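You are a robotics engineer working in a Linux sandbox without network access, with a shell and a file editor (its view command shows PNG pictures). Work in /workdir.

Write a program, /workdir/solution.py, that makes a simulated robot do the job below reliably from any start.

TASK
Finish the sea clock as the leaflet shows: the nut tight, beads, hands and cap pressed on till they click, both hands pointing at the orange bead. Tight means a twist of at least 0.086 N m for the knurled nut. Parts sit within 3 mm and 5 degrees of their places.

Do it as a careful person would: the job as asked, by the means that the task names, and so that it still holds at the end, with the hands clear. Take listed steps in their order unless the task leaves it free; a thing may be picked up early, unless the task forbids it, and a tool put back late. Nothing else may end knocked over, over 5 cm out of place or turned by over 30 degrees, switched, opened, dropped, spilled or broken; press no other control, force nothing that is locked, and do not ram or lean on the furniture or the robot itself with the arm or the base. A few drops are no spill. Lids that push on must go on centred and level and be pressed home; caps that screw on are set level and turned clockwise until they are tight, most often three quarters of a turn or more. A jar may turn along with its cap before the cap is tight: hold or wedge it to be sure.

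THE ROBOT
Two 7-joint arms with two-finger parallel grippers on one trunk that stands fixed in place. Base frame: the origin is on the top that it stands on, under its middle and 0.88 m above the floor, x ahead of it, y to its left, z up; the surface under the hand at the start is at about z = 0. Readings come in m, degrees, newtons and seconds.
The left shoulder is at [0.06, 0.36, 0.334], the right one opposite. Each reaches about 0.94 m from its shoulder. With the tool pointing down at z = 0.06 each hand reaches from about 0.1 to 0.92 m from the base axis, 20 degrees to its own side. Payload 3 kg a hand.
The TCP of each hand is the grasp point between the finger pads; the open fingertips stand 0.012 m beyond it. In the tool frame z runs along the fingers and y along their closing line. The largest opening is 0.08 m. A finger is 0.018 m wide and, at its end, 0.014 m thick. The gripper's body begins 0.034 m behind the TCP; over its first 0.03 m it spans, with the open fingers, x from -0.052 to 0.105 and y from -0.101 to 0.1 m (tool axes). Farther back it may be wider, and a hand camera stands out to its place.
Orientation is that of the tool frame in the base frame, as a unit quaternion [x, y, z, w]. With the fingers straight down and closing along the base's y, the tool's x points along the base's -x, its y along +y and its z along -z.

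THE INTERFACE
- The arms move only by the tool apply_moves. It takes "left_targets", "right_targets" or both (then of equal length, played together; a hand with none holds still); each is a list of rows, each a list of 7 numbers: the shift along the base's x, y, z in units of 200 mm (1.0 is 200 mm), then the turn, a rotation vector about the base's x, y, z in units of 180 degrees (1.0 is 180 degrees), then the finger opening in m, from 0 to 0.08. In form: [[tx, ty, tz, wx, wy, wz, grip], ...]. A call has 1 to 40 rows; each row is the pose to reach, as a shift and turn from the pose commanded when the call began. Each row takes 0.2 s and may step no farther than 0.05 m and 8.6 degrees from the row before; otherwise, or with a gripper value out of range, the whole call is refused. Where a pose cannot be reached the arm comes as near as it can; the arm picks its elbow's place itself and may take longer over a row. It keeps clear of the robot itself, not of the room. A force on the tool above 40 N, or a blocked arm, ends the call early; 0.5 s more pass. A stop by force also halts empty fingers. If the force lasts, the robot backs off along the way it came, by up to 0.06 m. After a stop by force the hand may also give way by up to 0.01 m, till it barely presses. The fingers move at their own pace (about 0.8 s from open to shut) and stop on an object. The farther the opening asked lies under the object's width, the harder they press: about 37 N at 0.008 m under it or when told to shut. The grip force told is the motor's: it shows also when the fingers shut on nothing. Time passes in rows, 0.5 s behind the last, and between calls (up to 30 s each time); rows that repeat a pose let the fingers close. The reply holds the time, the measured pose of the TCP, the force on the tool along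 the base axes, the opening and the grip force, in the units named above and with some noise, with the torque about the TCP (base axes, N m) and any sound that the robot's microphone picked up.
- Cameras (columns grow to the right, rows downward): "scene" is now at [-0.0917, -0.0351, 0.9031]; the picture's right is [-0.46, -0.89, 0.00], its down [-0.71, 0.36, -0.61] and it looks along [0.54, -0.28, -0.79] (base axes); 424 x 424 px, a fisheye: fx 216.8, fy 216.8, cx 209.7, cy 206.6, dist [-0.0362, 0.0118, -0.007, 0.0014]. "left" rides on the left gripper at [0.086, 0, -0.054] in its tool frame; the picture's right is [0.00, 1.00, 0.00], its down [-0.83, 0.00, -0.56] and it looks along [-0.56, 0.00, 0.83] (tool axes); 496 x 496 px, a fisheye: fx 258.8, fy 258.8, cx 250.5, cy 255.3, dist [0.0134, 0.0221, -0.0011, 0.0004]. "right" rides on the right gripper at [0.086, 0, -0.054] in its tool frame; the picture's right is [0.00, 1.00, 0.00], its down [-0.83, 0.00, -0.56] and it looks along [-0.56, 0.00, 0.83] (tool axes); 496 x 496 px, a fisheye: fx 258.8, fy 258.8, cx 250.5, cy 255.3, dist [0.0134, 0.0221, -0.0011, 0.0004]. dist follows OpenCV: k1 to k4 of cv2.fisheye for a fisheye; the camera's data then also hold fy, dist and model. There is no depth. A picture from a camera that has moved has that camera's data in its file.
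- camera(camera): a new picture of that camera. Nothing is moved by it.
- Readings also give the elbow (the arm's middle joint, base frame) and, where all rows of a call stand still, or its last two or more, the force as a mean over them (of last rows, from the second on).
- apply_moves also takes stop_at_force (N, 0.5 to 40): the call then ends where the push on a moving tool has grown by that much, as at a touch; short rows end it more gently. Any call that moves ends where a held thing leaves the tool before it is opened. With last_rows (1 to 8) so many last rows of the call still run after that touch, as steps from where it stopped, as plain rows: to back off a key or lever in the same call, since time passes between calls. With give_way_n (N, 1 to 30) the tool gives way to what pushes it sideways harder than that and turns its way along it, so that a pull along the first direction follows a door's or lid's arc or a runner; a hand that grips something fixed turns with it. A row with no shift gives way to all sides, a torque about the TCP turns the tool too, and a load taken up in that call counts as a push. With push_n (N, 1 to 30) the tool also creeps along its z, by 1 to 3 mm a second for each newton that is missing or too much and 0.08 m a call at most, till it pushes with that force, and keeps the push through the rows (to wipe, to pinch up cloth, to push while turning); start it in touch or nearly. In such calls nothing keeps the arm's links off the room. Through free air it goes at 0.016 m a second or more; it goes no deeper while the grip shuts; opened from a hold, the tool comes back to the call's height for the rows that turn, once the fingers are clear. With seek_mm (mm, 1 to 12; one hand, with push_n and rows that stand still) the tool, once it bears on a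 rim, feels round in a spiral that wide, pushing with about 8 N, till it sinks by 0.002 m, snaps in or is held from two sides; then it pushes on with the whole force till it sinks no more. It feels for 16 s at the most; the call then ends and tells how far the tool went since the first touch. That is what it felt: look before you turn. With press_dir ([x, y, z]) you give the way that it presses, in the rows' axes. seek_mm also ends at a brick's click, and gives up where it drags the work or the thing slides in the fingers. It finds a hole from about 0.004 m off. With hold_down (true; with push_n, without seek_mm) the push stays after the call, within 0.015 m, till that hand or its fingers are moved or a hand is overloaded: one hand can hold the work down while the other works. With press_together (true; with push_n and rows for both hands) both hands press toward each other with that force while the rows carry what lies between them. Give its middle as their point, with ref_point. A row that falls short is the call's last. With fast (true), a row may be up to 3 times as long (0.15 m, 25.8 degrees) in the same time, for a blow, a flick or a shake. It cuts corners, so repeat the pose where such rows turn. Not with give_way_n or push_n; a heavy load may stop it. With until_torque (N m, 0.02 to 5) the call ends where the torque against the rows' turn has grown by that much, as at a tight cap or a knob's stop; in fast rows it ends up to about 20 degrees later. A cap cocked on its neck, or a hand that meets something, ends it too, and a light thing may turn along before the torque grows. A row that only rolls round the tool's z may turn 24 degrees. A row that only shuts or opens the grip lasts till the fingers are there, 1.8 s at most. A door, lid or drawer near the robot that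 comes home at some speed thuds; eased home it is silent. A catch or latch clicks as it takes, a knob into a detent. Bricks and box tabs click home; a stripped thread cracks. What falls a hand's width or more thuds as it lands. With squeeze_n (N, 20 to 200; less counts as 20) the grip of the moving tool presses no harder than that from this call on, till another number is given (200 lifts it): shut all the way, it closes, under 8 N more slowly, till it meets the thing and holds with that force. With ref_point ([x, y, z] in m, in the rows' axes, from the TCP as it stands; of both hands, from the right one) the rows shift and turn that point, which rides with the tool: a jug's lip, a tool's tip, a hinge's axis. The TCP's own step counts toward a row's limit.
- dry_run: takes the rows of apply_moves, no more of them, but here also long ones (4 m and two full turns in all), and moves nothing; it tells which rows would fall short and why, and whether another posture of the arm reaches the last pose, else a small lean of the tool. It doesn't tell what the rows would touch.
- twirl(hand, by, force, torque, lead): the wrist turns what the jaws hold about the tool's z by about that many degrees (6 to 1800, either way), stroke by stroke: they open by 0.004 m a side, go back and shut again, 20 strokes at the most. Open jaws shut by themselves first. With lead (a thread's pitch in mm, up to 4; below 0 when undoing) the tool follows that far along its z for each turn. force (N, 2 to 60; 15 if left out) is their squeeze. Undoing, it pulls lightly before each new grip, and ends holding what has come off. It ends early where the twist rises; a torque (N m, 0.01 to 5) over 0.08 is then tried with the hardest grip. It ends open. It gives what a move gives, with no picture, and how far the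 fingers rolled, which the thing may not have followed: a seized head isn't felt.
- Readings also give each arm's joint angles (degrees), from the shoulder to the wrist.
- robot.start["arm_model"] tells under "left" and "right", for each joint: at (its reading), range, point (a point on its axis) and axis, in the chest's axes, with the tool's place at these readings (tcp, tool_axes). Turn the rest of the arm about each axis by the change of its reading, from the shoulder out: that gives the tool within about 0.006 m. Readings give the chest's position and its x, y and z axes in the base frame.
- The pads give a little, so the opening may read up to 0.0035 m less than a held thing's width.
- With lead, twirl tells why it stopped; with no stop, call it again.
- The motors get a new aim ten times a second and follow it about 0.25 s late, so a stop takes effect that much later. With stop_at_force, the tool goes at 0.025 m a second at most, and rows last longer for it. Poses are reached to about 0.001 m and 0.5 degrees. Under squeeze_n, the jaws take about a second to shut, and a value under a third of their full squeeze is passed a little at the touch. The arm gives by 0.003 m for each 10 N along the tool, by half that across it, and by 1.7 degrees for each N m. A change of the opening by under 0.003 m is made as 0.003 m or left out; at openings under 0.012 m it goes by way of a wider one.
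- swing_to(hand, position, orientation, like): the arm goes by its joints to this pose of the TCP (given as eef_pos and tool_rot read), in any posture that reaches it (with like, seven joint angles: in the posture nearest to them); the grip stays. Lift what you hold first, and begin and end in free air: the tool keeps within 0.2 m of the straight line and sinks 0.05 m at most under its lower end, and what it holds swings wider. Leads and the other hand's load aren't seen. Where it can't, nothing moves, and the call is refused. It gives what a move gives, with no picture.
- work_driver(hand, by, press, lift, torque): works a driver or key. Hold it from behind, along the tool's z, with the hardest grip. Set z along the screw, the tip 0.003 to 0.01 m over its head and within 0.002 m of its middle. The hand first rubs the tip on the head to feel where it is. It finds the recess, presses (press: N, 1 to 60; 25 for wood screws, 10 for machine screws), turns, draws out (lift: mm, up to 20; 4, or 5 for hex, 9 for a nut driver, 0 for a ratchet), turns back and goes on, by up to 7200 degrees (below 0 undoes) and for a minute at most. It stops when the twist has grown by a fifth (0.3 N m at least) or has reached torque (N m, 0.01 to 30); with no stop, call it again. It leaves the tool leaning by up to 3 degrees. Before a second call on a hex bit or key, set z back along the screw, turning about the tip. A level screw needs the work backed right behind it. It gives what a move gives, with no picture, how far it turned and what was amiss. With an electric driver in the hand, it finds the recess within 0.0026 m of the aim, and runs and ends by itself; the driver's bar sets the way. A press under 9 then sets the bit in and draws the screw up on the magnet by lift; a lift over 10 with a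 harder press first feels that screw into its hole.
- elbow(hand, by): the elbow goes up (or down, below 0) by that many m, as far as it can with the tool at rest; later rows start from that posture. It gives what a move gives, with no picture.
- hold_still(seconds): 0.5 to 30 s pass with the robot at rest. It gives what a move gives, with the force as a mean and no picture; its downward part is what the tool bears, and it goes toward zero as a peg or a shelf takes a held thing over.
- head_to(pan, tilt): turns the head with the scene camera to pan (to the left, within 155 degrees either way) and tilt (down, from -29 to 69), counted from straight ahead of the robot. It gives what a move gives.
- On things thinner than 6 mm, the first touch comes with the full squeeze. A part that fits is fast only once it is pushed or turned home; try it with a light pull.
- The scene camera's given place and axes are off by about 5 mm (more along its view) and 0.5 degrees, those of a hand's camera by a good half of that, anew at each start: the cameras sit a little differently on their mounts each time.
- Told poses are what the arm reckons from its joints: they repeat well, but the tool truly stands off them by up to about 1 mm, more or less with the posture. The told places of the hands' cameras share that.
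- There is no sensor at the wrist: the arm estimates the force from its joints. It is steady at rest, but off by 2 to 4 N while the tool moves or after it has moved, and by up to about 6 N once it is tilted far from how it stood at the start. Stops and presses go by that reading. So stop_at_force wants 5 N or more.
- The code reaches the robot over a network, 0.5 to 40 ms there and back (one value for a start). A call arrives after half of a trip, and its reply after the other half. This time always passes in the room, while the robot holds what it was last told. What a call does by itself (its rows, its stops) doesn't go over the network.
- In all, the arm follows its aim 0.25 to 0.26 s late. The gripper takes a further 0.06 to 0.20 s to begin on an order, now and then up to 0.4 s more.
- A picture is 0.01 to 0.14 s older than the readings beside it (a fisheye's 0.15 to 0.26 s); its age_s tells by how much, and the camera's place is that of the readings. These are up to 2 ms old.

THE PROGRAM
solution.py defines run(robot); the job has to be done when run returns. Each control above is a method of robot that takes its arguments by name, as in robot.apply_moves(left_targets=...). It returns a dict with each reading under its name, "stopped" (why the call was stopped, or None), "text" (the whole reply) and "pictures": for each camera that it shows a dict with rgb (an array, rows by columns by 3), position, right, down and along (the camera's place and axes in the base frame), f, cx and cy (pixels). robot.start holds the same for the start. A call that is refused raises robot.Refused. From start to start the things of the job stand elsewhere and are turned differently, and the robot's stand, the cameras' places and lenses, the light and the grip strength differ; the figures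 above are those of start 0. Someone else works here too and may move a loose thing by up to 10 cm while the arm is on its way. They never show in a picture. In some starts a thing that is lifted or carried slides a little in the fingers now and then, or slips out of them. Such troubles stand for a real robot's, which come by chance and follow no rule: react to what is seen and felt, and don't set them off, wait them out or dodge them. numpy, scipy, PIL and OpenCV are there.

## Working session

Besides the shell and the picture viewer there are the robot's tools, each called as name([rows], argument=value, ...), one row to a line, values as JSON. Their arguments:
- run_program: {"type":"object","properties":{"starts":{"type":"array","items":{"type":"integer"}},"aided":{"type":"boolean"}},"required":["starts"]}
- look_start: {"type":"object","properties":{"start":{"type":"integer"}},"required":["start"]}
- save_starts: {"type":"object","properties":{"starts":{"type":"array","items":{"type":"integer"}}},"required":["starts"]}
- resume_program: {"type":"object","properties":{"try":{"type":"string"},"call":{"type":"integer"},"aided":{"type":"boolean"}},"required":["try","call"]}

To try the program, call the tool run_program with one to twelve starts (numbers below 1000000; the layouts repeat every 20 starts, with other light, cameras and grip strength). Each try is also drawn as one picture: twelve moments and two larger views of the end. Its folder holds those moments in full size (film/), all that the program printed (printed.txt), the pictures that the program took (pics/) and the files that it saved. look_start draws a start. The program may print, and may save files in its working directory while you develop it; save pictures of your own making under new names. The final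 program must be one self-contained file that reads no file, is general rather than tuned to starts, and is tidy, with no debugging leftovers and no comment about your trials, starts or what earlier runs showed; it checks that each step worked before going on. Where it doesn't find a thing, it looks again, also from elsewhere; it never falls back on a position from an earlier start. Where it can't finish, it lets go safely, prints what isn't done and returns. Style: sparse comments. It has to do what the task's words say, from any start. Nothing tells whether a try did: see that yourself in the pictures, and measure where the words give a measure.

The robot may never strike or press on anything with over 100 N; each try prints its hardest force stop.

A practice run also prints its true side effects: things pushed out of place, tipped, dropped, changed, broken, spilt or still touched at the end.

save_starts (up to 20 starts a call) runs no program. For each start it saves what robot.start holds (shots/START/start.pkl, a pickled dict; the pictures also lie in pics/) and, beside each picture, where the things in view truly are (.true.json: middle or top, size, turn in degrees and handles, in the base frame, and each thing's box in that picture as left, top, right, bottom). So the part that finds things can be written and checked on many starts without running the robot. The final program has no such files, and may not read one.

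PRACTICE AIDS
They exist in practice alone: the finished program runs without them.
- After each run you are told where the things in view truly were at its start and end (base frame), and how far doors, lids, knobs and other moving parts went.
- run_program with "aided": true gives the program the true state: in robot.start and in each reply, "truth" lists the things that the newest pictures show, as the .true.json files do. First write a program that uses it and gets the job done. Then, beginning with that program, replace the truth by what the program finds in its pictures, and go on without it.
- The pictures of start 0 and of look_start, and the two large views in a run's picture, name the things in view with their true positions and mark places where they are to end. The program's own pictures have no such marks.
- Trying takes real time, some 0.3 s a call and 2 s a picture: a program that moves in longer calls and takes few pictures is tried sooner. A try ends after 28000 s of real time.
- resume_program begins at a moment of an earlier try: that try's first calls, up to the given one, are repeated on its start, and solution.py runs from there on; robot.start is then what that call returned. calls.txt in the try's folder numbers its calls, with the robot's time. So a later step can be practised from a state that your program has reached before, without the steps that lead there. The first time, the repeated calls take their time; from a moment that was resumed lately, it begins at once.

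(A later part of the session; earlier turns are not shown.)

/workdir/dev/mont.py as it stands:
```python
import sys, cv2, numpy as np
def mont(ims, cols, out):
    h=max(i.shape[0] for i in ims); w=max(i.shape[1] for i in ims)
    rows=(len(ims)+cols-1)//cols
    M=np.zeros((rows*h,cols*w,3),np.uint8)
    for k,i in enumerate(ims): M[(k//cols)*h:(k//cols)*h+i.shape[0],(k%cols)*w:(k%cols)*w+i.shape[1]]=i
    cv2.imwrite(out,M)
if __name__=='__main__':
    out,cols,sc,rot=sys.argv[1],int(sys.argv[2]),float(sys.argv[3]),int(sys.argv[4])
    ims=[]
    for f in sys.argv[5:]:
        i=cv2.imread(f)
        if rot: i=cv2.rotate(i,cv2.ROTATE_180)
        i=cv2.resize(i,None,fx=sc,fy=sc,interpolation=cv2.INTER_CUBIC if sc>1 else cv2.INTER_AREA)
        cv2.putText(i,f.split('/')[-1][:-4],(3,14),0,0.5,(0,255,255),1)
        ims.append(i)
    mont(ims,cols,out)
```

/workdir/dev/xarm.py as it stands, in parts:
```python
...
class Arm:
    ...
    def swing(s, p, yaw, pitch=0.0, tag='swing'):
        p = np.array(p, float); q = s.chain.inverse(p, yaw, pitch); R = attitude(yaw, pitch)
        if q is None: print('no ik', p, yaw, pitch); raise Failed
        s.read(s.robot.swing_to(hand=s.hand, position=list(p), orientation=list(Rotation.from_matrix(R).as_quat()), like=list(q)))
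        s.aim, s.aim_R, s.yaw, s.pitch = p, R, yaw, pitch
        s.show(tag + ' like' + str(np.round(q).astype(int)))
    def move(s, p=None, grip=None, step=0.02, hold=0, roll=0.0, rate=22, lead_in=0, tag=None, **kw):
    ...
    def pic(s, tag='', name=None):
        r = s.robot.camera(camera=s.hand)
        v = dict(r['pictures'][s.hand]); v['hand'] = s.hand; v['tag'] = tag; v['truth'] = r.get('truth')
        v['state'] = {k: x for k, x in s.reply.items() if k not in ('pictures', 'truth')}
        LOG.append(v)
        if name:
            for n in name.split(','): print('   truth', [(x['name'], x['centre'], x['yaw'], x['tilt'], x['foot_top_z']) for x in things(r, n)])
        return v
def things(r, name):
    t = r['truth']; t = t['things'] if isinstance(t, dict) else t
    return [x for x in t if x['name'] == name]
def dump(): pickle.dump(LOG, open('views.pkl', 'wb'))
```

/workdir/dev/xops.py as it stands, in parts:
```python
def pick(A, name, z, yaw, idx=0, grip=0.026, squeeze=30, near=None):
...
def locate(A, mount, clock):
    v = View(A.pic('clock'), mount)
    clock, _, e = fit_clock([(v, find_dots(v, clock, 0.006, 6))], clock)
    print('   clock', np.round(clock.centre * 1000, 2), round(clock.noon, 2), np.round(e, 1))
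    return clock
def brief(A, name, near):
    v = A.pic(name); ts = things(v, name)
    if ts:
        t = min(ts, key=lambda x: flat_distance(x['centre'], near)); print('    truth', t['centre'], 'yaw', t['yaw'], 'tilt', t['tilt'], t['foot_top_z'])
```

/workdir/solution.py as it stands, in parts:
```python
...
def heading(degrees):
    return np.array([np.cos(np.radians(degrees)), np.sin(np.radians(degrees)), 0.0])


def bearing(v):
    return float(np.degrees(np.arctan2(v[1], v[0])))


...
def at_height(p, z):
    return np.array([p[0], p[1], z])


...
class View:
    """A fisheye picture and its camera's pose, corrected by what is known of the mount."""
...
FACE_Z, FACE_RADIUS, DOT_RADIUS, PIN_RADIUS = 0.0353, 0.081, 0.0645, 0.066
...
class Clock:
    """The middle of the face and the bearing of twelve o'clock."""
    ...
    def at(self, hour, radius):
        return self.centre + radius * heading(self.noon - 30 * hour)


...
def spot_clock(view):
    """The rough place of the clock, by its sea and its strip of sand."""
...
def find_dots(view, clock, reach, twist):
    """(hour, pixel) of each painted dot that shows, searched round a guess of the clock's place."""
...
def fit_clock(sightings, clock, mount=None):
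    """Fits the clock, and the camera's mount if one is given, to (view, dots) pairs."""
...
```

```bash
cd /workdir && cat > dev/xops2.py <<'E'
def park(A):
    s = 1 if A.hand == 'left' else -1
    A.swing([0.3, 0.36 * s, 0.62], 0)
def calibrate(A, y0=0.0):
    s = A.chain.sense
    A.swing([0.3, y0, 0.3], 0, 25); A.move(hold=2)
    mount = np.zeros(6)
    clock = spot_clock(View(A.pic('survey'), mount))
    c = at_height(clock.centre, 0)
    pics = []
    for yaw, pitch, z, off in ((0, 0, .12, 0), (90, 0, .12, 0), (180, 0, .12, 0), (240, 0, .12, 0), (120, 30, .13, 0.02), (45, 30, .13, 0.02), (60, -10, .11, 0)):
        A.swing(c + [0, 0, z] + off * heading(s * yaw), s * yaw, pitch); pics.append(A.pic('calib'))
    for reach, twist in ((0.012, 12), (0.006, 4), (0.002, 1.5)):
        vs = [View(p, mount) for p in pics]
        sight = [(v, find_dots(v, clock, reach, twist)) for v in vs]
        sight = [x for x in sight if len(x[1]) >= 2]
        clock, mount, e = fit_clock(sight, clock, mount)
        print('calib', np.round(clock.centre * 1000, 2), round(clock.noon, 2), np.round(mount[:3] * 1000, 2), np.round(np.degrees(mount[3:]), 2), len(e), np.round(np.median(e), 2))
    print('MOUNT', A.hand, list(map(float, mount)), list(map(float, clock.centre)), clock.noon)
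    return mount, clock
E
cat > dev/ex14.py <<'E'
def run(robot):
    L, R = Arm(robot, 'left'), Arm(robot, 'right')
    try:
        L.move(L.aim + [-0.03, 0, 0.06]); L.move(L.aim + [-0.1, 0, 0.04]); park(L)
        R.move([0.3, R.aim[1], 0.36], step=0.04)
        mount, clock = calibrate(R)
        c = at_height(clock.centre, 0)
        pick(R, 'washer', 0.0275, 0, grip=0.032, squeeze=20)
        R.swing(c + [0, 0, 0.12], 0)
        R.move(c + [0, 0, 0.092], hold=2, tag='over')
        R.move(c + [0, 0, 0.051], step=0.002, stop_at_force=6, tag='down')
        R.move(grip=0.032, tag='open')
        R.move(c + [0, 0, 0.12], hold=2); R.pic('washer on', 'washer,clock face')
        pick(R, 'knurled nut', 0.0245, 0, grip=0.032)
        R.swing(c + [0, 0, 0.12], 220)
        assert R.width > 0.01
        R.move(c + [0, 0, 0.092], hold=2, tag='over'); R.pic('nut over', 'knurled nut')
        R.move(c + [0, 0, 0.052], step=0.0015, stop_at_force=6, tag='down'); R.pic('nut down', 'knurled nut')
        z = R.pos[2]
        for k in range(16):
            R.move(c + [0, 0, z - 0.003], step=0.001)
            stop = R.move(c + [0, 0, z - 0.0036], roll=-216, rate=12, until_torque=0.3, tag='turn')
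            z0, z = z, R.pos[2]
            R.move(c + [0, 0, z], step=0.002)
            R.move(grip=0.032)
            R.move(roll=(220 - bearing(-R.aim_R[:, 0])) % 360)
            if k > 7: R.pic('nut turning', 'knurled nut,clock face')
            if k > 8 and (stop or z0 - z < 0.0002): break
            R.move(grip=0.0)
        R.move(c + [0, 0, 0.12], hold=2, tag='up'); R.pic('nut on')
        print('NUT DONE')
        beads = [things(R.pic(), 'clock face')]
        for name, near, hour, off in (('orange hour bead', (0.349, 0.251), 0, 0), ('white hour bead', (0.334, 0.207), 3, 0.001), ('white hour bead', (0.228, 0.24), 6, 0.002), ('white hour bead', (0.196, 0.164), 9, 0.003)):
            print('=====', name, off)
            R.swing([0.3, 0.12, 0.14], 30)
            pick(R, name, 0.024, 30, near=near, squeeze=60)
            R.swing(at_height(clock.centre, 0.12), 30); R.move(hold=2)
            clock = locate(R, mount, clock)
            pin = clock.at(hour, PIN_RADIUS) + off * heading(120)
            R.move(at_height(pin, 0.11)); R.move(at_height(pin, 0.059), step=0.01, hold=2, tag='over'); brief(R, name, pin)
            R.move(hold=3, push_n=28, seek_mm=3, tag='seek'); print(R.reply['text'])
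            brief(R, name, pin)
            R.swing(R.pos, 30)
            R.move(grip=0.026, tag='open'); R.move(at_height(R.pos, 0.12), hold=2); brief(R, name, pin)
        print('BEADS DONE')
        R.swing([0.3, -0.1, 0.3], 0); park(R)
        L.swing([0.3, 0.2, 0.45], 0)
        mount, clock = calibrate(L)
    finally:
        dump()
E
cat src/[a-d]_*.py dev/xarm.py dev/xops.py dev/xops2.py dev/ex14.py > solution.py
```

```text
(no output)
```

run_program(starts=[5], aided=true)

```text
start 5: the program ran to its end; ended at 330 s after 228 calls; force stops 1, the hardest at 51 N; side effects: none; picture: runs/019_start5/film.png
truly, at the start (base frame, m): clock face middle [0.237, 0.002, 0.041], turned -97.0 degrees; washer middle [0.348, 0.131, 0.019], turned -90.0 degrees; knurled nut middle [0.307, 0.134, 0.014], turned 170.0 degrees; short hand middle [0.276, -0.128, 0.014], turned -90.0 degrees; long hand middle [0.32, -0.189, 0.014], turned -90.0 degrees; spindle cap middle [0.236, -0.292, 0.015], turned -19.0 degrees; orange hour bead middle [0.349, 0.251, 0.015], turned -90.0 degrees; white hour bead middle [0.334, 0.207, 0.015], turned 72.0 degrees; white hour bead middle [0.228, 0.24, 0.015], turned -166.0 degrees; white hour bead middle [0.196, 0.164, 0.015], turned 159.0 degrees; resin stirrer head middle [0.396, 0.45, 0.299], slid to 0.0 (shut 0.0, open 0.11); resin stirrer paddle middle [0.348, 0.45, 0.184], turned to 0.0 degrees (shut 0.0, open 360.0); paint shaker rubber cup middle [0.453, 0.23, 0.082], slid to -0.0 (shut 0.0, open 0.004); sea clock leaflet middle [0.522, -0.076, 0.133], turned -94.0 degrees; resin stirrer power switch middle [0.399, 0.398, 0.035], turned to -0.0 degrees (shut 0.0, open 40.0); paint shaker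 middle [0.453, 0.23, 0.035], turned -90.0 degrees
truly, at the end (base frame, m): clock face middle [0.237, 0.002, 0.041], turned -96.0 degrees; washer middle [0.237, 0.002, 0.036], turned -118.0 degrees; knurled nut middle [0.237, 0.002, 0.042], turned 45.0 degrees; short hand middle [0.277, -0.127, 0.014], turned -91.0 degrees; long hand middle [0.32, -0.189, 0.014], turned -91.0 degrees; orange hour bead middle [0.302, -0.006, 0.041], turned -89.0 degrees; white hour bead middle [0.229, -0.064, 0.041], turned 71.0 degrees; white hour bead middle [0.171, 0.009, 0.041], turned -168.0 degrees; white hour bead middle [0.244, 0.067, 0.041], turned 155.0 degrees; clock making board middle [0.279, -0.003, 0.011], turned -91.0 degrees; ink bottle middle [0.568, -0.35, 0.578], turned -110.0 degrees; ink bottle middle [0.565, -0.397, 0.578], turned -108.0 degrees; ink bottle middle [0.569, -0.304, 0.578], turned -58.0 degrees; ink bottle middle [0.567, -0.445, 0.578], turned -112.0 degrees; sea clock leaflet middle [0.522, -0.076, 0.133], turned -94.0 degrees; ink bottle middle [0.567, -0.252, 0.578], turned -100.0 degrees
truly, parts that move: resin stirrer head slides from 0 (shut) to 110 (open) mm: 0 at the start, 0 to 0 on the way, 0 at the end; resin stirrer paddle turns from 0 (shut) to 360 (open) degrees: 0 at the start, 0 to 0 on the way, 0 at the end; paint shaker rubber cup slides from 0 (shut) to 4 (open) mm: -0 at the start, -0 to -0 on the way, -0 at the end; resin stirrer power switch turns from 0 (shut) to 40 (open) degrees: -0 at the start, -0 to -0 on the way, -0 at the end; resin bench first stack first drawer slides from 0 (shut) to 380 (open) mm: 0 at the start, 0 to 0 on the way, 0 at the end; ultraviolet lamp tray slides from 0 (shut) to 130 (open) mm: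 0 at the start, 0 to 0 on the way, 0 at the end
 DONE
swing like[ 47 -33   0 155   0  57  47] r t 305.3 [0.2999, -0.1004, 0.3003] aim- [-0.1 -0.4  0.3] [0.2 0.2 0.1] q [ 46 -33   1 155   1  58  46] F [-0.1, 0.3, -1.7] Tz -0.01 w 0.026 
swing like[  0 -47   0 116   0 111   0] r t 307.3 [0.2999, -0.3602, 0.62] aim- [-0.1 -0.2  0. ] [0.  0.  0.1] q [  0 -47   0 116   0 112   0] F [0.0, 0.8, -3.1] Tz 0.02 w 0.026 
swing like[ 34 -50   0 144   0  86  34] l t 308.9 [0.3002, 0.2, 0.4502] aim- [0.2 0.  0.2] [-0.1  0.1  0.1] q [ 33 -50   0 144   0  86  33] F [0.9, 0.9, 0.0] Tz 0.06 w 0.08 
swing like[ 49  -8   0 131  19  75  41] l t 310.8 [0.2996, -0.0003, 0.3] aim- [-0.4 -0.3  0. ] [ 0.1  0.1 -0.2] q [ 46  -8   3 131  20  75  40] F [2.5, -0.5, 0.4] Tz -0.01 w 0.08 
swing like[ 64   0   0 157   0  23  64] l t 314.0 [0.2345, 0.0036, 0.1205] aim- [0.5 0.  0.5] [0.1 0.  0.2] q [ 50   0  14 157   0  23  64] F [0.2, -0.5, 1.1] Tz 0.08 w 0.08 
swing like[ 64   0   0 157   0  23 -26] l t 316.8 [0.2339, 0.0038, 0.1197] aim- [-0.1  0.2 -0.3] [ 0.2  0.2 -0. ] q [ 48   0  16 157   0  23 -26] F [0.5, 0.9, -0.3] Tz -0.05 w 0.08 
swing like[  64    0    0  157    0   23 -116] l t 319.7 [0.2338, 0.0037, 0.1199] aim- [-0.2  0.1 -0.1] [-0.1  0.1  0.1] q [  46    0   18  157    0   23 -116] F [-0.7, -0.6, -0.4] Tz -0.08 w 0.08 
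swing like[  64    0    0  157    0   23 -176] l t 321.9 [0.2338, 0.0036, 0.1195] aim- [-0.2  0.  -0.5] [-0.   0.2  0.2] q [  45    0   19  157    0   23 -176] F [-0.7, 1.1, 0.5] Tz 0.09 w 0.08 
swing like[ 74   9   0 140 -26  56 -27] l t 326.1 [0.2245, -0.0134, 0.1299] aim- [ 0.5  0.3 -0.1] [ 0.2  0.1 -0.2] q [ 70   9   4 140 -26  56 -27] F [-0.7, -0.3, -1.5] Tz -0.04 w 0.08 
swing like[ 60  13   0 132   8  64  10] l t 327.7 [0.2482, -0.0108, 0.1303] aim- [ 0.1 -0.3  0.3] [ 0.3 -0.1  0.2] q [ 61  13  -1 132   8  64  10] F [2.1, 0.1, -1.2] Tz 0.1 w 0.08 
swing like[ 63   2   0 163  -5   5   8] l t 329.8 [0.2335, 0.003, 0.11] aim- [-0.5 -0.6  0. ] [-0.2  0.   0.1] q [ 63   2   0 163  -5   5   8] F [0.2, 0.0, -0.3] Tz -0.01 w 0.08 
calib [236.39   3.02  34.86] 353.39 [-0.31  1.84  5.9 ] [-0.27 -0.11  0.31] 51 0.33
calib [236.38   3.02  34.85] 353.38 [-0.32  1.84  5.91] [-0.27 -0.11  0.33] 51 0.32
calib [236.39   3.03  34.86] 353.38 [-0.32  1.84  5.9 ] [-0.27 -0.11  0.33] 51 0.32
MOUNT left [-0.0003175475300129951, 0.0018421461899953801, 0.005904313926643639, -0.004734805812747964, -0.001967534695311861, 0.005714151506632168] [0.23638574230164366, 0.0030250485767813196, 0.03486027418151131] 353.3819470163183
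```

```bash
cd /workdir && cat runs/019_start5/printed.txt | cut -c1-330 | grep -v "^swing\|^left_\|^right_\|^chest\|^head" ; tail -30 runs/019_start5/calls.txt | cut -c1-150
```

```text
calib [237.22   2.86  35.51] 353.43 [-0.37  2.51 -1.84] [ 0.14  0.44 -0.32] 54 0.5
calib [237.22   2.86  35.5 ] 353.43 [-0.36  2.5  -1.84] [ 0.13  0.44 -0.32] 54 0.49
calib [237.22   2.86  35.51] 353.43 [-0.36  2.48 -1.84] [ 0.13  0.44 -0.32] 54 0.49
MOUNT right [-0.0003559504573130184, 0.0024843086670300655, -0.0018422723593773122, 0.00223012984341438, 0.007615143453622258, -0.0055719315747816975] [0.2372178475553322, 0.0028626117260831412, 0.03550886931454094] 353.43082518782893
at washer r t 35.0 [0.3481, 0.1311, 0.0273] aim- [ 0.1  0.1 -0.2] [ 0.1 -0.1 -0.1] q [ 59  34   0 121  -1  24  60] F [-0.2, -0.1, -2.0] Tz 0.17 w 0.0325 
grip r t 36.2 [0.3481, 0.1311, 0.0273] aim- [ 0.1  0.1 -0.2] [ 0.1 -0.1 -0.1] q [ 59  34   0 121  -1  24  60] F [-0.2, -0.2, -2.0] Tz 0.15 w 0.022 
   truth [('washer', [0.348, 0.131, 0.019], -90.0, 0, [0.017, 0.02])]
lift r t 39.5 [0.3477, 0.1312, 0.12] aim- [-0.3  0.2  0. ] [ 0.1 -0.1 -0.1] q [ 59  22   1 123  -1  34  60] F [-0.9, 0.3, -2.8] Tz 0.13 w 0.022 
over r t 42.5 [0.2372, 0.0026, 0.0918] aim- [-0.  -0.3 -0.2] [ 0.1 -0.1 -0.1] q [ 61   7   3 155  -1  18  65] F [0.0, 0.1, -0.1] Tz 0.13 w 0.022 
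down r t 47.2 [0.2373, 0.0026, 0.0509] aim- [ 0.1 -0.3 -0.1] [ 0.1 -0.1 -0.1] q [ 61  15   2 154  -3  11  66] F [0.8, 0.1, -0.9] Tz 0.25 w 0.022 
open r t 48.1 [0.2373, 0.0026, 0.0508] aim- [ 0.1 -0.3 -0.2] [ 0.1 -0.1 -0.1] q [ 61  15   2 154  -3  11  66] F [0.6, 0.2, -0.8] Tz 0.27 w 0.0322 
   truth [('washer', [0.237, 0.003, 0.037], -90.0, 0, [0.035, 0.038])]
   truth [('clock face', [0.237, 0.002, 0.041], -97.0, 0, [0.009, 0.073])]
at knurled nut r t 56.2 [0.3068, 0.1342, 0.0248] aim- [-0.2  0.2  0.3] [ 0.1 -0.2 -0.1] q [ 63  33   1 125  -1  22  64] F [-0.6, 0.3, -1.2] Tz 0.14 w 0.0322 
grip r t 57.2 [0.3068, 0.1342, 0.0248] aim- [-0.2  0.2  0.3] [ 0.1 -0.1 -0.1] q [ 63  33   1 125  -1  22  64] F [-0.6, 0.4, -1.2] Tz 0.15 w 0.0229 
   truth [('knurled nut', [0.307, 0.134, 0.014], 170.0, 0, [0.009, 0.018])]
lift r t 60.5 [0.3073, 0.1337, 0.1197] aim- [ 0.3 -0.3 -0.3] [ 0.1 -0.2 -0.1] q [ 62  20   1 127  -1  33  64] F [-0.4, 0.2, -3.0] Tz 0.13 w 0.0229 
over r t 67.7 [0.2367, 0.0031, 0.0921] aim- [-0.5  0.2  0.1] [ 0.  -0.1 -0.2] q [  62    6    2  155   -1   18 -155] F [-1.0, -0.4, -2.6] Tz 0.16 w 0.0229 
   truth [('knurled nut', [0.237, 0.003, 0.081], 30.0, 0, [0.077, 0.086])]
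down r t 73.0 [0.2368, 0.0028, 0.0596] aim- [-0.4 -0.1  7.6] [ 0.  -0.1 -0.2] q [  62   13    2  154   -2   12 -154] F [-0.8, -0.5, -1.2] Tz 0.24 w 0.0229 ["stopped in row 23 (right hand): the force on the tool changed by as much as was asked; the commanded pose now lies on the row's line, as far along as the tool got"]
   truth [('knurled nut', [0.237, 0.003, 0.048], 28.0, 0, [0.044, 0.053])]
turn r t 78.4 [0.2364, 0.0032, 0.0585] aim- [-0.8  0.3  2.5] [-0.   0.1  0.4] q [109  18 -37 152  40  17  31] F [-6.5, -3.0, 9.3] Tz 0.11 w 0.0217 
turn r t 89.4 [0.2371, 0.003, 0.0571] aim- [-0.1  0.1  2.2] [0.1 0.  0.5] q [111  19 -38 152  42  18  29] F [-4.8, -3.1, 6.5] Tz 0.01 w 0.022 
turn r t 103.6 [0.2376, 0.0033, 0.0558] aim- [0.4 0.4 2.3] [ 0.1 -0.2  0.5] q [111  19 -38 151  43  17  28] F [-1.2, -2.9, 8.2] Tz 0.11 w 0.022 
turn r t 114.9 [0.2383, 0.0028, 0.0546] aim- [ 1.1 -0.1  2.4] [ 0.2 -0.3  0.4] q [112  20 -39 151  45  18  27] F [0.9, -1.0, 5.1] Tz 0.21 w 0.022 
turn r t 127.7 [0.2385, 0.0033, 0.0536] aim- [1.3 0.4 2.6] [ 0.2 -0.2  0.1] q [113  21 -40 151  47  18  26] F [1.4, -2.2, 8.3] Tz 0.07 w 0.022 
turn r t 141.4 [0.2383, 0.0036, 0.0523] aim- [1.1 0.7 2.3] [ 0.1 -0.2  0.2] q [114  22 -41 150  48  19  25] F [1.0, 0.0, 4.5] Tz 0.23 w 0.022 
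turn r t 154.1 [0.2391, 0.0032, 0.051] aim- [1.9 0.3 2.3] [ 0.2 -0.1  0.1] q [115  22 -41 150  50  19  24] F [2.8, 0.6, 4.5] Tz 0.13 w 0.022 
turn r t 165.8 [0.2383, 0.0043, 0.0504] aim- [1.1 1.4 3. ] [ 0.2 -0.2 71.2] q [ 99  18 -28 152  35  15 -37] F [-3.2, 0.1, -1.1] Tz 0.18 w 0.022 ['stopped in row 14 (right hand): the torque grew by the amount asked; the commanded pose is now the measured one']
turn r t 178.7 [0.2369, 0.0031, 0.0494] aim- [-0.3  0.2  2.6] [-0.  -0.3  0. ] q [115  22 -41 150  50  18  24] F [-2.5, -1.3, 9.5] Tz 0.15 w 0.022 
   truth [('knurled nut', [0.237, 0.003, 0.043], -108.0, 0, [0.039, 0.048])]
   truth [('clock face', [0.237, 0.003, 0.041], -97.0, 0, [0.009, 0.073])]
turn r t 189.8 [0.2375, 0.0025, 0.0477] aim- [ 0.3 -0.4  1.9] [ 0.2 -0.4 18.6] q [112  22 -38 151  49  17   6] F [0.0, 0.6, -2.1] Tz 0.26 w 0.0223 ['stopped in row 18 (right hand): the torque grew by the amount asked; the commanded pose is now the measured one']
   truth [('knurled nut', [0.238, 0.003, 0.042], 45.0, 0, [0.038, 0.047])]
   truth [('clock face', [0.238, 0.003, 0.041], -97.0, 0, [0.009, 0.073])]
up r t 195.5 [0.2369, 0.003, 0.12] aim- [-0.3  0.1  0. ] [-0.1 -0.1 -0.1] q [  69    1   -5  155    0   24 -156] F [-0.3, -0.2, -3.4] Tz 0.17 w 0.0322 
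NUT DONE
===== orange hour bead 0
at orange hour bead r t 207.4 [0.349, 0.2511, 0.0242] aim- [0.  0.1 0.2] [-0.1 -0.1  0. ] q [65 48  0 95  0 37 35] F [-0.8, 0.3, -2.4] Tz 0.14 w 0.0264 
grip r t 208.3 [0.349, 0.2511, 0.0242] aim- [0.  0.1 0.2] [-0.1 -0.1  0. ] q [65 48  0 95  0 37 35] F [-0.8, 0.3, -2.3] Tz 0.14 w 0.0139 
   truth [('orange hour bead', [0.349, 0.251, 0.015], -90.0, 0, [0.009, 0.021])]
lift r t 211.7 [0.3491, 0.251, 0.12] aim- [0.1 0.  0. ] [-0.1 -0.1  0. ] q [64 37  0 98  0 46 35] F [-0.6, 0.1, -3.3] Tz 0.01 w 0.0139 
   clock [237.82   3.02  35.51] 353.32 [0.2 0.1 0.1 0.2 0.5 0.6 0.1 0. ]
over r t 218.7 [0.3034, -0.0052, 0.0589] aim- [ 0.  -0.6 -0.1] [0. 0. 0.] q [ 56  16  -1 150   0  15  25] F [-1.3, 0.4, -2.0] Tz 0.3 w 0.0139 
    truth [0.303, -0.005, 0.05] yaw -90.0 tilt 0 [0.044, 0.056]
seek r t 221.1 [0.3034, -0.0051, 0.0495] aim- [ 0.  -0.5 -9.5] [ 0.2 -0.2 -0.1] q [ 56  17  -1 149   0  13  25] F [-1.1, -0.6, -1.9] Tz 0.18 w 0.0139 ['the right tool went since the first touch: [0.0, -0.0003, -0.0013]', 'heard: snap', 'stopped in row 4 (right hand): it sank and bears again, or is held from two sides; the comman
t: 221.1
right joints allow a turn about the tool's z of: [140.0, -280.0]
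the right tool went since the first touch: [0.0, -0.0003, -0.0013]
heard: snap
stopped in row 4 (right hand): it sank and bears again, or is held from two sides; the commanded pose is now the measured one
    truth [0.303, -0.005, 0.041] yaw -90.0 tilt 0 [0.035, 0.047]
open r t 222.8 [0.3033, -0.0051, 0.0496] aim- [-0.1  0.   0.1] [ 0.   0.  -0.1] q [ 56  17   0 149   1  14  25] F [-1.2, 0.2, -2.1] Tz 0.12 w 0.026 
    truth [0.303, -0.005, 0.041] yaw -90.0 tilt 0 [0.035, 0.047]
===== white hour bead 0.001
at white hour bead r t 232.0 [0.3339, 0.2071, 0.0238] aim- [-0.1  0.1 -0.2] [ 0.   0.  -0.1] q [ 63  42   1 107  -2  32  35] F [0.4, 0.2, -1.8] Tz 0.22 w 0.026 
grip r t 232.9 [0.3339, 0.2072, 0.0239] aim- [-0.1  0.2 -0.1] [ 0.   0.  -0.1] q [ 63  42   1 107  -2  32  35] F [0.4, 0.2, -1.5] Tz 0.2 w 0.0139 
   truth [('white hour bead', [0.334, 0.207, 0.015], 72.0, 0, [0.009, 0.021]), ('white hour bead', [0.229, 0.24, 0.015], -166.0, 0, [0.009, 0.021]), ('white hour bead', [0.196, 0.164, 0.015], 159.0, 0, [0.009, 0.021])]
lift r t 236.3 [0.3342, 0.2066, 0.1198] aim- [ 0.2 -0.4 -0.2] [ 0.   0.  -0.1] q [ 62  30   2 109  -1  40  35] F [-0.8, 0.0, -2.1] Tz 0.04 w 0.0139 
   clock [237.57   3.19  35.51] 353.25 [0.2 0.1 0.2 0.5 0.3 0.4 0.2 0.3]
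over r t 242.9 [0.2293, -0.0616, 0.0589] aim- [-0.  -0.1 -0.1] [ 0.   0.  -0.1] q [ 58   8   2 165  -2   7  32] F [-2.4, 0.0, -1.9] Tz 0.26 w 0.0139 
    truth [0.23, -0.061, 0.05] yaw 72.0 tilt 0 [0.044, 0.056]
seek r t 246.5 [0.2294, -0.0633, 0.0484] aim- [  0.1  -1.8 -10.6] [ 0.2 -0.2 -0.1] q [ 58  10   1 165  -3   5  32] F [-3.7, -5.2, 12.1] Tz 0.18 w 0.0139 ['the right tool went since the first touch: [0.0001, -0.0018, -0.0072]', 'heard: snap', 'stopped in row 4 (right hand): it sank and bears again, or is held from two sides; the 
t: 246.5
right joints allow a turn about the tool's z of: [140.0, -290.0]
the right tool went since the first touch: [0.0001, -0.0018, -0.0072]
heard: snap
stopped in row 4 (right hand): it sank and bears again, or is held from two sides; the commanded pose is now the measured one
    truth [0.23, -0.063, 0.041] yaw 71.0 tilt 0 [0.035, 0.047]
open r t 248.3 [0.2294, -0.0632, 0.0484] aim- [0.  0.1 0. ] [-0.2 -0.2 -0.1] q [ 60  10   0 165  -4   5  33] F [-0.7, 0.2, -2.3] Tz 0.18 w 0.026 
    truth [0.23, -0.063, 0.041] yaw 71.0 tilt 0 [0.035, 0.047]
===== white hour bead 0.002
at white hour bead r t 257.9 [0.2291, 0.2402, 0.0241] aim- [0.1 0.2 0.1] [-0.   0.1  0. ] q [ 73  41   1 108  -1  31  45] F [-1.3, 0.2, -3.3] Tz 0.21 w 0.026 
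grip r t 259.0 [0.2291, 0.2402, 0.0242] aim- [0.1 0.2 0.2] [-0.   0.1  0. ] q [ 73  41   1 108  -1  31  45] F [-1.3, 0.3, -3.0] Tz 0.22 w 0.0139 
   truth [('white hour bead', [0.23, -0.063, 0.041], 71.0, 0, [0.035, 0.047]), ('white hour bead', [0.229, 0.24, 0.015], -166.0, 0, [0.009, 0.021]), ('white hour bead', [0.196, 0.164, 0.015], 159.0, 0, [0.009, 0.021])]
lift r t 262.4 [0.2289, 0.2398, 0.1198] aim- [-0.1 -0.2 -0.2] [-0.   0.1  0. ] q [ 73  29   2 111  -1  40  45] F [0.2, 0.4, -3.5] Tz 0.09 w 0.0139 
   clock [237.88   2.8   35.51] 353.26 [0.2 0.1 0.1 0.1 0.7 0.6 0.2 0. ]
over r t 269.0 [0.1719, 0.0121, 0.0586] aim- [ 0.6 -0.2 -0.4] [-0.   0.1  0. ] q [ 68  12   4 157  -4  11  46] F [-1.7, 0.0, -1.9] Tz 0.16 w 0.0139 
    truth [0.171, 0.012, 0.05] yaw -166.0 tilt 0 [0.044, 0.056]
seek r t 273.1 [0.172, 0.0103, 0.0473] aim- [  0.7  -2.  -11.7] [ 0.  -0.1  0. ] q [ 69  14   3 157  -5   9  47] F [-0.6, -0.5, -0.4] Tz 0.14 w 0.0139 ['the right tool went since the first touch: [0.0002, -0.002, -0.0085]', 'heard: snap', 'stopped in row 4 (right hand): the force on the tool passed its limit at 51 N (the reading
t: 273.1
right joints allow a turn about the tool's z of: [120.0, -300.0]
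the right tool went since the first touch: [0.0002, -0.002, -0.0085]
heard: snap
stops so far: 1, the hardest at 51 N
stopped in row 4 (right hand): the force on the tool passed its limit at 51 N (the readings are from after the stop); the commanded pose is now the measured one
    truth [0.172, 0.01, 0.041] yaw -168.0 tilt 0 [0.035, 0.047]
open r t 274.9 [0.172, 0.0103, 0.0474] aim- [0.  0.  0.1] [0.  0.  0.1] q [ 72  14   1 157  -2   9  44] F [-0.9, 0.5, -1.9] Tz 0.12 w 0.0257 
    truth [0.172, 0.01, 0.041] yaw -168.0 tilt 0 [0.035, 0.047]
===== white hour bead 0.003
at white hour bead r t 284.1 [0.196, 0.164, 0.0241] aim- [0.  0.  0.1] [ 0.  -0.1  0.1] q [ 74  32   1 127  -2  21  47] F [-1.1, 0.5, -0.7] Tz 0.13 w 0.0257 
grip r t 285.2 [0.196, 0.164, 0.0241] aim- [0.  0.  0.1] [ 0.  -0.1  0.1] q [ 74  32   1 127  -2  21  47] F [-1.0, 0.5, -0.5] Tz 0.14 w 0.0139 
   truth [('white hour bead', [0.23, -0.063, 0.041], 71.0, 0, [0.035, 0.047]), ('white hour bead', [0.172, 0.01, 0.041], -168.0, 0, [0.035, 0.047]), ('white hour bead', [0.196, 0.164, 0.015], 159.0, 0, [0.009, 0.021])]
lift r t 288.6 [0.1962, 0.1638, 0.1202] aim- [ 0.2 -0.2  0.2] [ 0.  -0.1  0.1] q [ 73  18   2 129  -1  32  46] F [-0.7, 0.2, -2.1] Tz 0.23 w 0.0139 
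   clock [237.13   2.72  35.51] 353.45 [0.2 0.  0.1 0.4 0.5 0.6 0.1 0.1]
over r t 294.6 [0.2432, 0.071, 0.0593] aim- [0.  0.1 0.3] [ 0.  -0.1  0.1] q [ 66  19   1 143  -1  18  38] F [-2.3, 0.1, -1.4] Tz 0.19 w 0.0139 
    truth [0.243, 0.071, 0.05] yaw 159.0 tilt 0 [0.044, 0.056]
seek r t 299.7 [0.2442, 0.0673, 0.0483] aim- [  1.   -3.6 -10.7] [ 0.5 -0.1  0.3] q [ 65  21   1 143  -2  16  38] F [-1.9, -1.8, -1.0] Tz 0.0 w 0.0139 ['the right tool went since the first touch: [0.0008, -0.0041, -0.0076]', 'heard: snap', 'stopped in row 4 (right hand): it sank and bears again, or is held from two sides; the co
t: 299.7
right joints allow a turn about the tool's z of: [120.0, -290.0]
the right tool went since the first touch: [0.0008, -0.0041, -0.0076]
heard: snap
stops so far: 1, the hardest at 51 N
stopped in row 4 (right hand): it sank and bears again, or is held from two sides; the commanded pose is now the measured one
    truth [0.244, 0.067, 0.041] yaw 155.0 tilt 0 [0.035, 0.047]
open r t 301.6 [0.2442, 0.0675, 0.0483] aim- [0.  0.2 0. ] [ 0.1 -0.2  0.1] q [ 65  21   1 143  -2  16  38] F [-1.3, -0.3, -2.7] Tz 0.12 w 0.026 
    truth [0.244, 0.067, 0.041] yaw 155.0 tilt 0 [0.035, 0.047]
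BEADS DONE
calib [236.39   3.02  34.86] 353.39 [-0.31  1.84  5.9 ] [-0.27 -0.11  0.31] 51 0.33
calib [236.38   3.02  34.85] 353.38 [-0.32  1.84  5.91] [-0.27 -0.11  0.33] 51 0.32
calib [236.39   3.03  34.86] 353.38 [-0.32  1.84  5.9 ] [-0.27 -0.11  0.33] 51 0.32
MOUNT left [-0.0003175475300129951, 0.0018421461899953801, 0.005904313926643639, -0.004734805812747964, -0.001967534695311861, 0.005714151506632168] [0.23638574230164366, 0.0030250485767813196, 0.03486027418151131] 353.3819470163183
199 291.2 s camera
200 292.5 s apply_moves
201 294.6 s apply_moves
202 294.7 s camera
203 299.7 s apply_moves
204 299.7 s camera
205 300.5 s swing_to
206 301.6 s apply_moves
207 303.3 s apply_moves
208 303.4 s camera
209 305.3 s swing_to
210 307.3 s swing_to
211 308.9 s swing_to
212 310.8 s swing_to
213 312.0 s apply_moves
214 312.0 s camera
215 314.0 s swing_to
216 314.0 s camera
217 316.8 s swing_to
218 316.9 s camera
219 319.7 s swing_to
220 319.7 s camera
221 321.9 s swing_to
222 321.9 s camera
223 326.1 s swing_to
224 326.1 s camera
225 327.7 s swing_to
226 327.7 s camera
227 329.8 s swing_to
228 329.9 s camera
```

```bash
cd /workdir && grep -l twirl dev/*.py runs/*/solution.py; for r in $(grep -l twirl runs/*/solution.py); do d=$(dirname $r); echo == $d; grep -n twirl $r; grep -i -n -A3 "twirl\|stroke\|rolled" $d/printed.txt | cut -c1-420 | head -40; done
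```

```text
dev/ex5.py
runs/008_start0/solution.py
== runs/008_start0
73:        b.call('twirl', h, by=360, force=15, torque=0.12, lead=1.0); b.pic(h, name='knurled nut,washer,clock face')
23:twirl{'by': 360, 'force': 15, 'torque': 0.12, 'lead': 1.0} t 50.1 [0.269, 0.0049, 0.0559] j7 -109.0 F [2.2, -0.9, -0.5] T [-0.1, 0.26, -0.08] w 0.0353 0.0 ['stops so far: 2, the hardest at 40 N', 'fingers rolled: 360.0', 'strokes: 3']
24-   truth [('knurled nut', [0.269, 0.005, 0.047], -98.0, 0, [0.043, 0.052])]
25-   truth [('washer', [0.353, 0.125, 0.019], -90.0, 0, [0.017, 0.02])]
26-   truth [('clock face', [0.269, 0.005, 0.041], 92.0, 0, [0.009, 0.073])]
27:twirl{'by': 360, 'force': 15, 'torque': 0.12, 'lead': 1.0} t 78.8 [0.2704, 0.0065, 0.0558] j7 -111.0 F [1.3, -0.9, -1.0] T [-0.02, 0.28, -0.18] w 0.0353 0.1 ['stops so far: 2, the hardest at 40 N', 'fingers rolled: 360.0', 'strokes: 4']
28-   truth [('knurled nut', [0.271, 0.007, 0.046], -98.0, 0, [0.042, 0.051])]
29-   truth [('washer', [0.353, 0.125, 0.019], -90.0, 0, [0.017, 0.02])]
30-   truth [('clock face', [0.271, 0.007, 0.041], 90.0, 0, [0.009, 0.073])]
31:twirl{'by': 360, 'force': 15, 'torque': 0.12, 'lead': 1.0} t 106.6 [0.2712, 0.0076, 0.0553] j7 -112.2 F [1.5, -0.8, -2.5] T [0.03, 0.32, 0.05] w 0.0353 0.2 ['stops so far: 2, the hardest at 40 N', 'fingers rolled: 360.0', 'strokes: 4']
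32-   truth [('knurled nut', [0.271, 0.008, 0.045], -98.0, 0, [0.041, 0.05])]
33-   truth [('washer', [0.353, 0.125, 0.019], -90.0, 0, [0.017, 0.02])]
34-   truth [('clock face', [0.271, 0.008, 0.041], 80.0, 0, [0.009, 0.073])]
```

```bash
cd /workdir && ls runs/004_start0/pics/*.png | tr '\n' ' '; cat dev/ex3.py | head -60; python3 dev/mont.py /tmp/m.png 5 0.6 1 $(ls runs/004_start0/pics/*.png | tail -20)
```

```text
runs/004_start0/pics/000_left.png runs/004_start0/pics/000_right.png runs/004_start0/pics/000_scene.png runs/004_start0/pics/003_right.png runs/004_start0/pics/005_right.png runs/004_start0/pics/008_right.png runs/004_start0/pics/010_right.png runs/004_start0/pics/012_right.png runs/004_start0/pics/014_right.png runs/004_start0/pics/018_right.png runs/004_start0/pics/020_right.png runs/004_start0/pics/022_right.png runs/004_start0/pics/025_right.png runs/004_start0/pics/028_right.png runs/004_start0/pics/031_right.png runs/004_start0/pics/033_right.png runs/004_start0/pics/036_left.png runs/004_start0/pics/039_left.png runs/004_start0/pics/041_left.png runs/004_start0/pics/044_left.png runs/004_start0/pics/046_left.png def run(robot):
    b = Bot(robot)
    for pan, tilt in ((0, 60), (0, 20), (45, 40), (90, 40), (150, 45), (-45, 40), (-90, 40), (-150, 45)):
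        b.last = robot.head_to(pan=pan, tilt=tilt); robot.hold_still(seconds=0.5)
        b.pic('scene')
    b.save()
```

View /tmp/m.png

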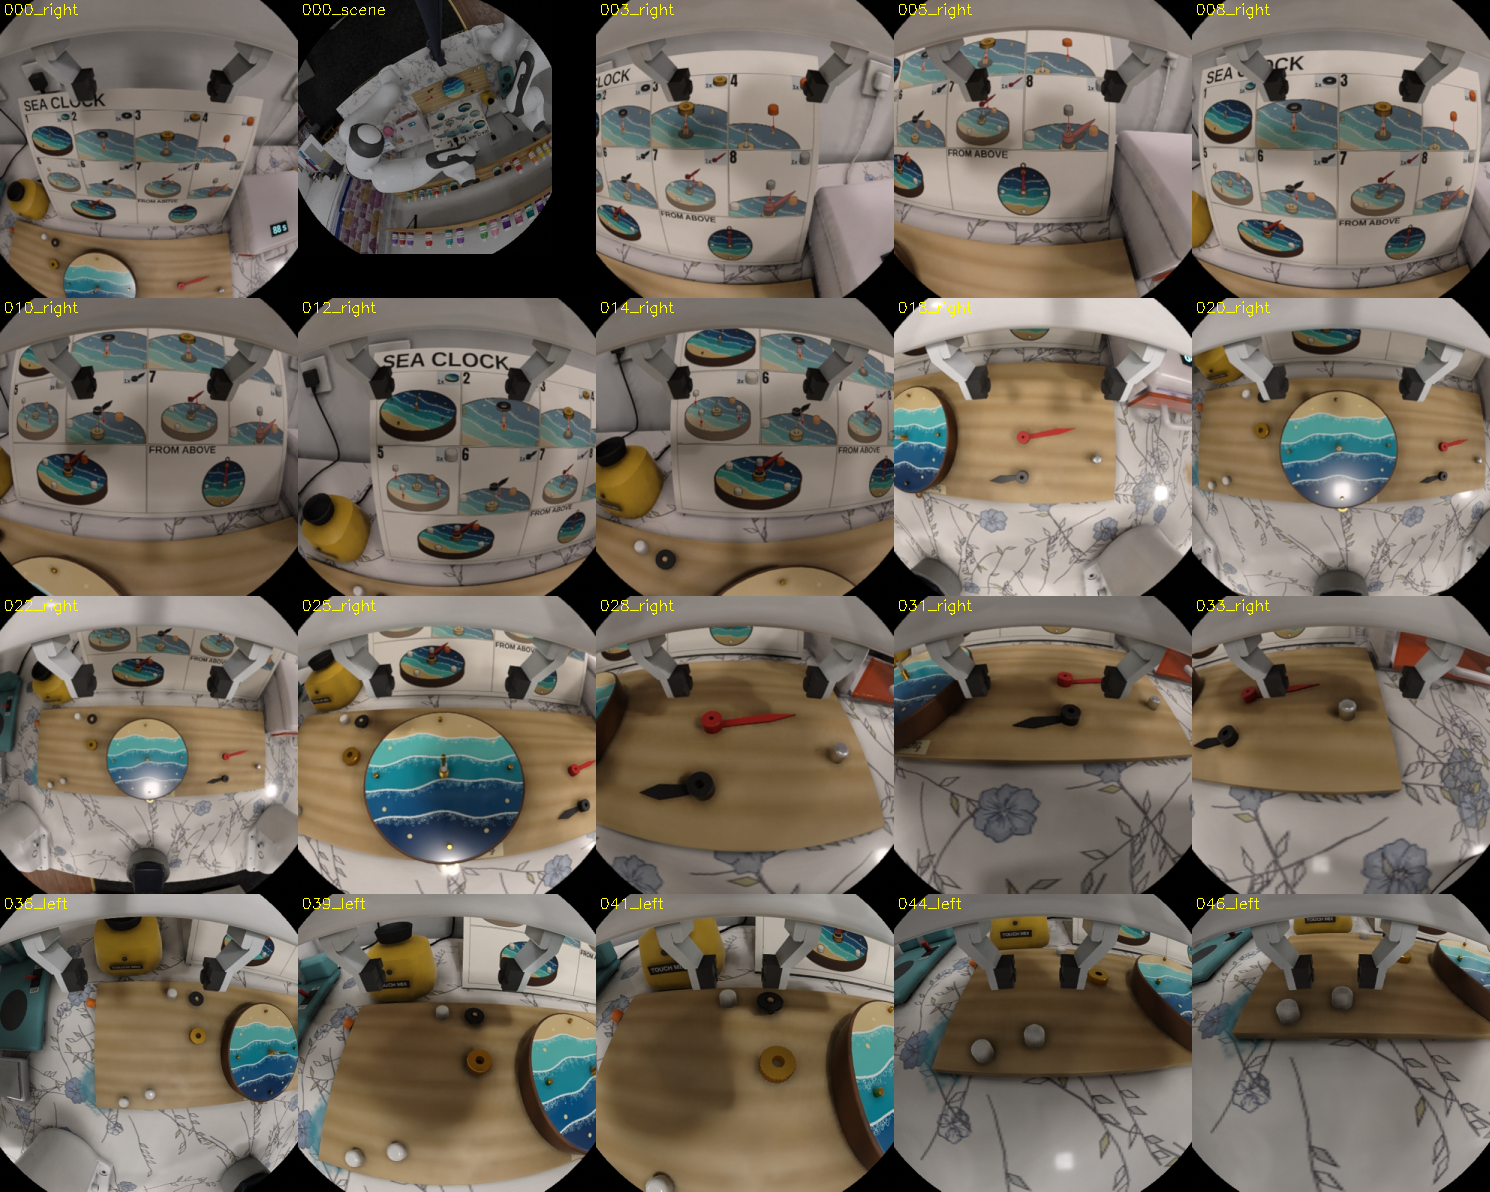

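```bash
cd /workdir && cat > dev/ex15.py <<'E'
def run(robot):
    L = Arm(robot, 'left'); L.grip = 0.028
    mount = np.array([-0.0003175475300129951, 0.0018421461899953801, 0.005904313926643639, -0.004734805812747964, -0.001967534695311861, 0.005714151506632168])
    clock = Clock([0.23638574230164366, 0.0030250485767813196, 0.03486027418151131], -6.6)
    try:
        L.swing([0.26, -0.05, 0.14], 0)
        for name, z, off in (('short hand', 0.0245, 0.0), ('long hand', 0.0245, 0.0015), ('spindle cap', 0.025, 0.0015)):
            print('=====', name, off)
            L.swing([0.26, -0.15, 0.14], 0)
            t = things(L.pic(), name)[0]; print(t)
            yaw = t['yaw'] + 90 if 'hand' in name else 0
            pick(L, name, z, yaw, squeeze=60, grip=0.028)
            L.pic('carried', name)
            L.swing(at_height(clock.centre, 0.125), clock.noon); L.move(hold=2)
            clock = locate(L, mount, clock)
            pin = clock.centre + off * heading(120)
            L.move(at_height(pin, 0.092), step=0.01, hold=2, tag='over'); brief(L, name, pin)
            for z in np.arange(0.090, 0.05, -0.002):
                L.move(at_height(pin, z), step=0.001, tag='z%.4f' % z)
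                if L.force[2] > 4: break
            brief(L, name, pin)
            L.move(at_height(pin, L.pos[2] + 0.001), step=0.002, tag='ease')
            L.move(hold=3, push_n=28, seek_mm=3, tag='seek'); print(L.reply['text'])
            brief(L, name, pin)
            L.swing(L.pos, clock.noon)
            L.move(grip=0.028, tag='open'); L.move(at_height(L.pos, 0.125), hold=2); brief(L, name, pin)
    finally:
        dump()
E
cat src/[a-d]_*.py dev/xarm.py dev/xops.py dev/xops2.py dev/ex15.py > solution.py
```

```text
(no output)
```

resume_program(try="019_start5", call=227, aided=true)

```text
start 5: the program crashed; ended at 411 s after 83 calls; force stops 1, the hardest at 51 N; side effects: none; picture: runs/020_start5/film.png
truly, at the start (base frame, m): clock face middle [0.237, 0.002, 0.041], turned -97.0 degrees; washer middle [0.348, 0.131, 0.019], turned -90.0 degrees; knurled nut middle [0.307, 0.134, 0.014], turned 170.0 degrees; short hand middle [0.276, -0.128, 0.014], turned -90.0 degrees; long hand middle [0.32, -0.189, 0.014], turned -90.0 degrees; spindle cap middle [0.236, -0.292, 0.015], turned -19.0 degrees; orange hour bead middle [0.349, 0.251, 0.015], turned -90.0 degrees; white hour bead middle [0.334, 0.207, 0.015], turned 72.0 degrees; white hour bead middle [0.228, 0.24, 0.015], turned -166.0 degrees; white hour bead middle [0.196, 0.164, 0.015], turned 159.0 degrees; resin stirrer head middle [0.396, 0.45, 0.299], slid to 0.0 (shut 0.0, open 0.11); resin stirrer paddle middle [0.348, 0.45, 0.184], turned to 0.0 degrees (shut 0.0, open 360.0); paint shaker rubber cup middle [0.453, 0.23, 0.082], slid to -0.0 (shut 0.0, open 0.004); sea clock leaflet middle [0.522, -0.076, 0.133], turned -94.0 degrees; resin stirrer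 power switch middle [0.399, 0.398, 0.035], turned to -0.0 degrees (shut 0.0, open 40.0); paint shaker middle [0.453, 0.23, 0.035], turned -90.0 degrees
truly, at the end (base frame, m): clock face middle [0.236, 0.004, 0.041], turned -96.0 degrees; washer middle [0.236, 0.004, 0.037], turned -117.0 degrees; knurled nut middle [0.236, 0.004, 0.042], turned 45.0 degrees; short hand middle [0.254, 0.002, 0.052], turned -97.0 degrees; long hand middle [0.266, 0.0, 0.062], turned -98.0 degrees; spindle cap middle [0.236, -0.291, 0.015], turned -19.0 degrees; orange hour bead middle [0.301, -0.003, 0.041], turned -89.0 degrees; white hour bead middle [0.228, -0.062, 0.041], turned 72.0 degrees; white hour bead middle [0.17, 0.011, 0.041], turned -168.0 degrees; white hour bead middle [0.243, 0.07, 0.041], turned 155.0 degrees; clock making board middle [0.279, -0.003, 0.011], turned -91.0 degrees; sea clock leaflet middle [0.522, -0.076, 0.133], turned -94.0 degrees; ink bottle middle [0.565, -0.397, 0.578], turned -108.0 degrees; ink bottle middle [0.568, -0.35, 0.578], turned -110.0 degrees; ink bottle middle [0.569, -0.304, 0.578], turned -58.0 degrees; ink bottle middle [0.567, -0.445, 0.578], turned -112.0 degrees
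truly, parts that move: resin stirrer head slides from 0 (shut) to 110 (open) mm: 0 at the start, 0 to 0 on the way, 0 at the end; resin stirrer paddle turns from 0 (shut) to 360 (open) degrees: 0 at the start, 0 to 0 on the way, 0 at the end; paint shaker rubber cup slides from 0 (shut) to 4 (open) mm: -0 at the start, -0 to -0 on the way, -0 at the end; resin stirrer power switch turns from 0 (shut) to 40 (open) degrees: -0 at the start, -0 to -0 on the way, -0 at the end; resin bench first stack first drawer slides from 0 (shut) to 380 (open) mm: 0 at the start, 0 to 0 on the way, 0 at the end; ultraviolet lamp tray slides from 0 (shut) to 130 (open) mm: 0 at the start, 0 to 0 on the way, 0 at the end
26, 0.72, -3.02]
right_ft_torque: [-0.02, -0.17, -0.03]
right_grip_width: 0.026
right_gripper_force: 0.1
right_joint angles: [0.2, -47.0, -0.1, 115.6, -0.1, 111.6, 0.1]
right_elbow: [-0.1149, -0.3608, 0.61]
left joints allow a turn about the tool's z of: [310.0, -110.0]
the left tool went since the first touch: [0.0011, -0.0007, -0.0189]
chest position: [-0.0, 0.0, 0.334]
chest axes: [[1.0, 0.0, 0.0], [0.0, 1.0, 0.0], [0.0, 0.0, 1.0]]
head pan, tilt: [4.5, 61.3]
heard: snap
stops so far: 1, the hardest at 51 N
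stopped in row 4 (left hand): it sank and bears again, or is held from two sides; the commanded pose is now the measured one
    truth [0.266, 0.0, 0.062] yaw -98.0 tilt 0 [0.058, 0.067]
swing like[ 64  10   0 156   0  14  57] l t 406.3 [0.2361, 0.0043, 0.0691] aim- [0. 0. 0.] [-0.2 -0.3  0.1] q [ 63  10   0 156  -1  13  58] F [-0.1, 0.5, 1.9] Tz 0.08 w 0.0152 
open l t 407.2 [0.2362, 0.0043, 0.069] aim- [ 0.1  0.  -0.1] [0.1 0.1 0.1] q [ 63  10   1 156   0  14  57] F [-0.6, 0.0, 1.0] Tz 0.09 w 0.0282 
    truth [0.266, 0.0, 0.062] yaw -98.0 tilt 0 [0.058, 0.067]
===== spindle cap 0.0015
swing like[ 69  17   0 128   0  35  69] l t 410.3 [0.2598, -0.1502, 0.1398] aim- [-0.2 -0.2 -0.2] [ 0.1 -0.2  0.1] q [ 65  17   3 128  -2  35  70] F [2.4, 1.5, 1.0] Tz 0.03 w 0.0282 
{'name': 'spindle cap', 'centre': [0.236, -0.291, 0.015], 'size': [0.013, 0.013, 0.012], 'yaw': -19.0, 'tilt': 0, 'foot_top_z': [0.009, 0.021]}
Traceback (most recent call last):
  File "solution.py", line 332, in run
    pick(L, name, z, yaw, squeeze=60, grip=0.028)
    ~~~~^^^^^^^^^^^^^^^^^^^^^^^^^^^^^^^^^^^^^^^^^
  File "solution.py", line 286, in pick
    A.swing(at_height(p, 0.11), yaw); A.pic(name + ' above')
    ~~~~~~~^^^^^^^^^^^^^^^^^^^^^^^^^
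  File "solution.py", line 253, in swing
    s.read(s.robot.swing_to(hand=s.hand, position=list(p), orientation=list(Rotation.from_matrix(R).as_quat()), like=list(q)))
           ~~~~~~~~~~~~~~~~^^^^^^^^^^^^^^^^^^^^^^^^^^^^^^^^^^^^^^^^^^^^^^^^^^^^^^^^^^^^^^^^^^^^^^^^^^^^^^^^^^^^^^^^^^^^^^^^^^
Refused: it found no way there; nothing moved
```

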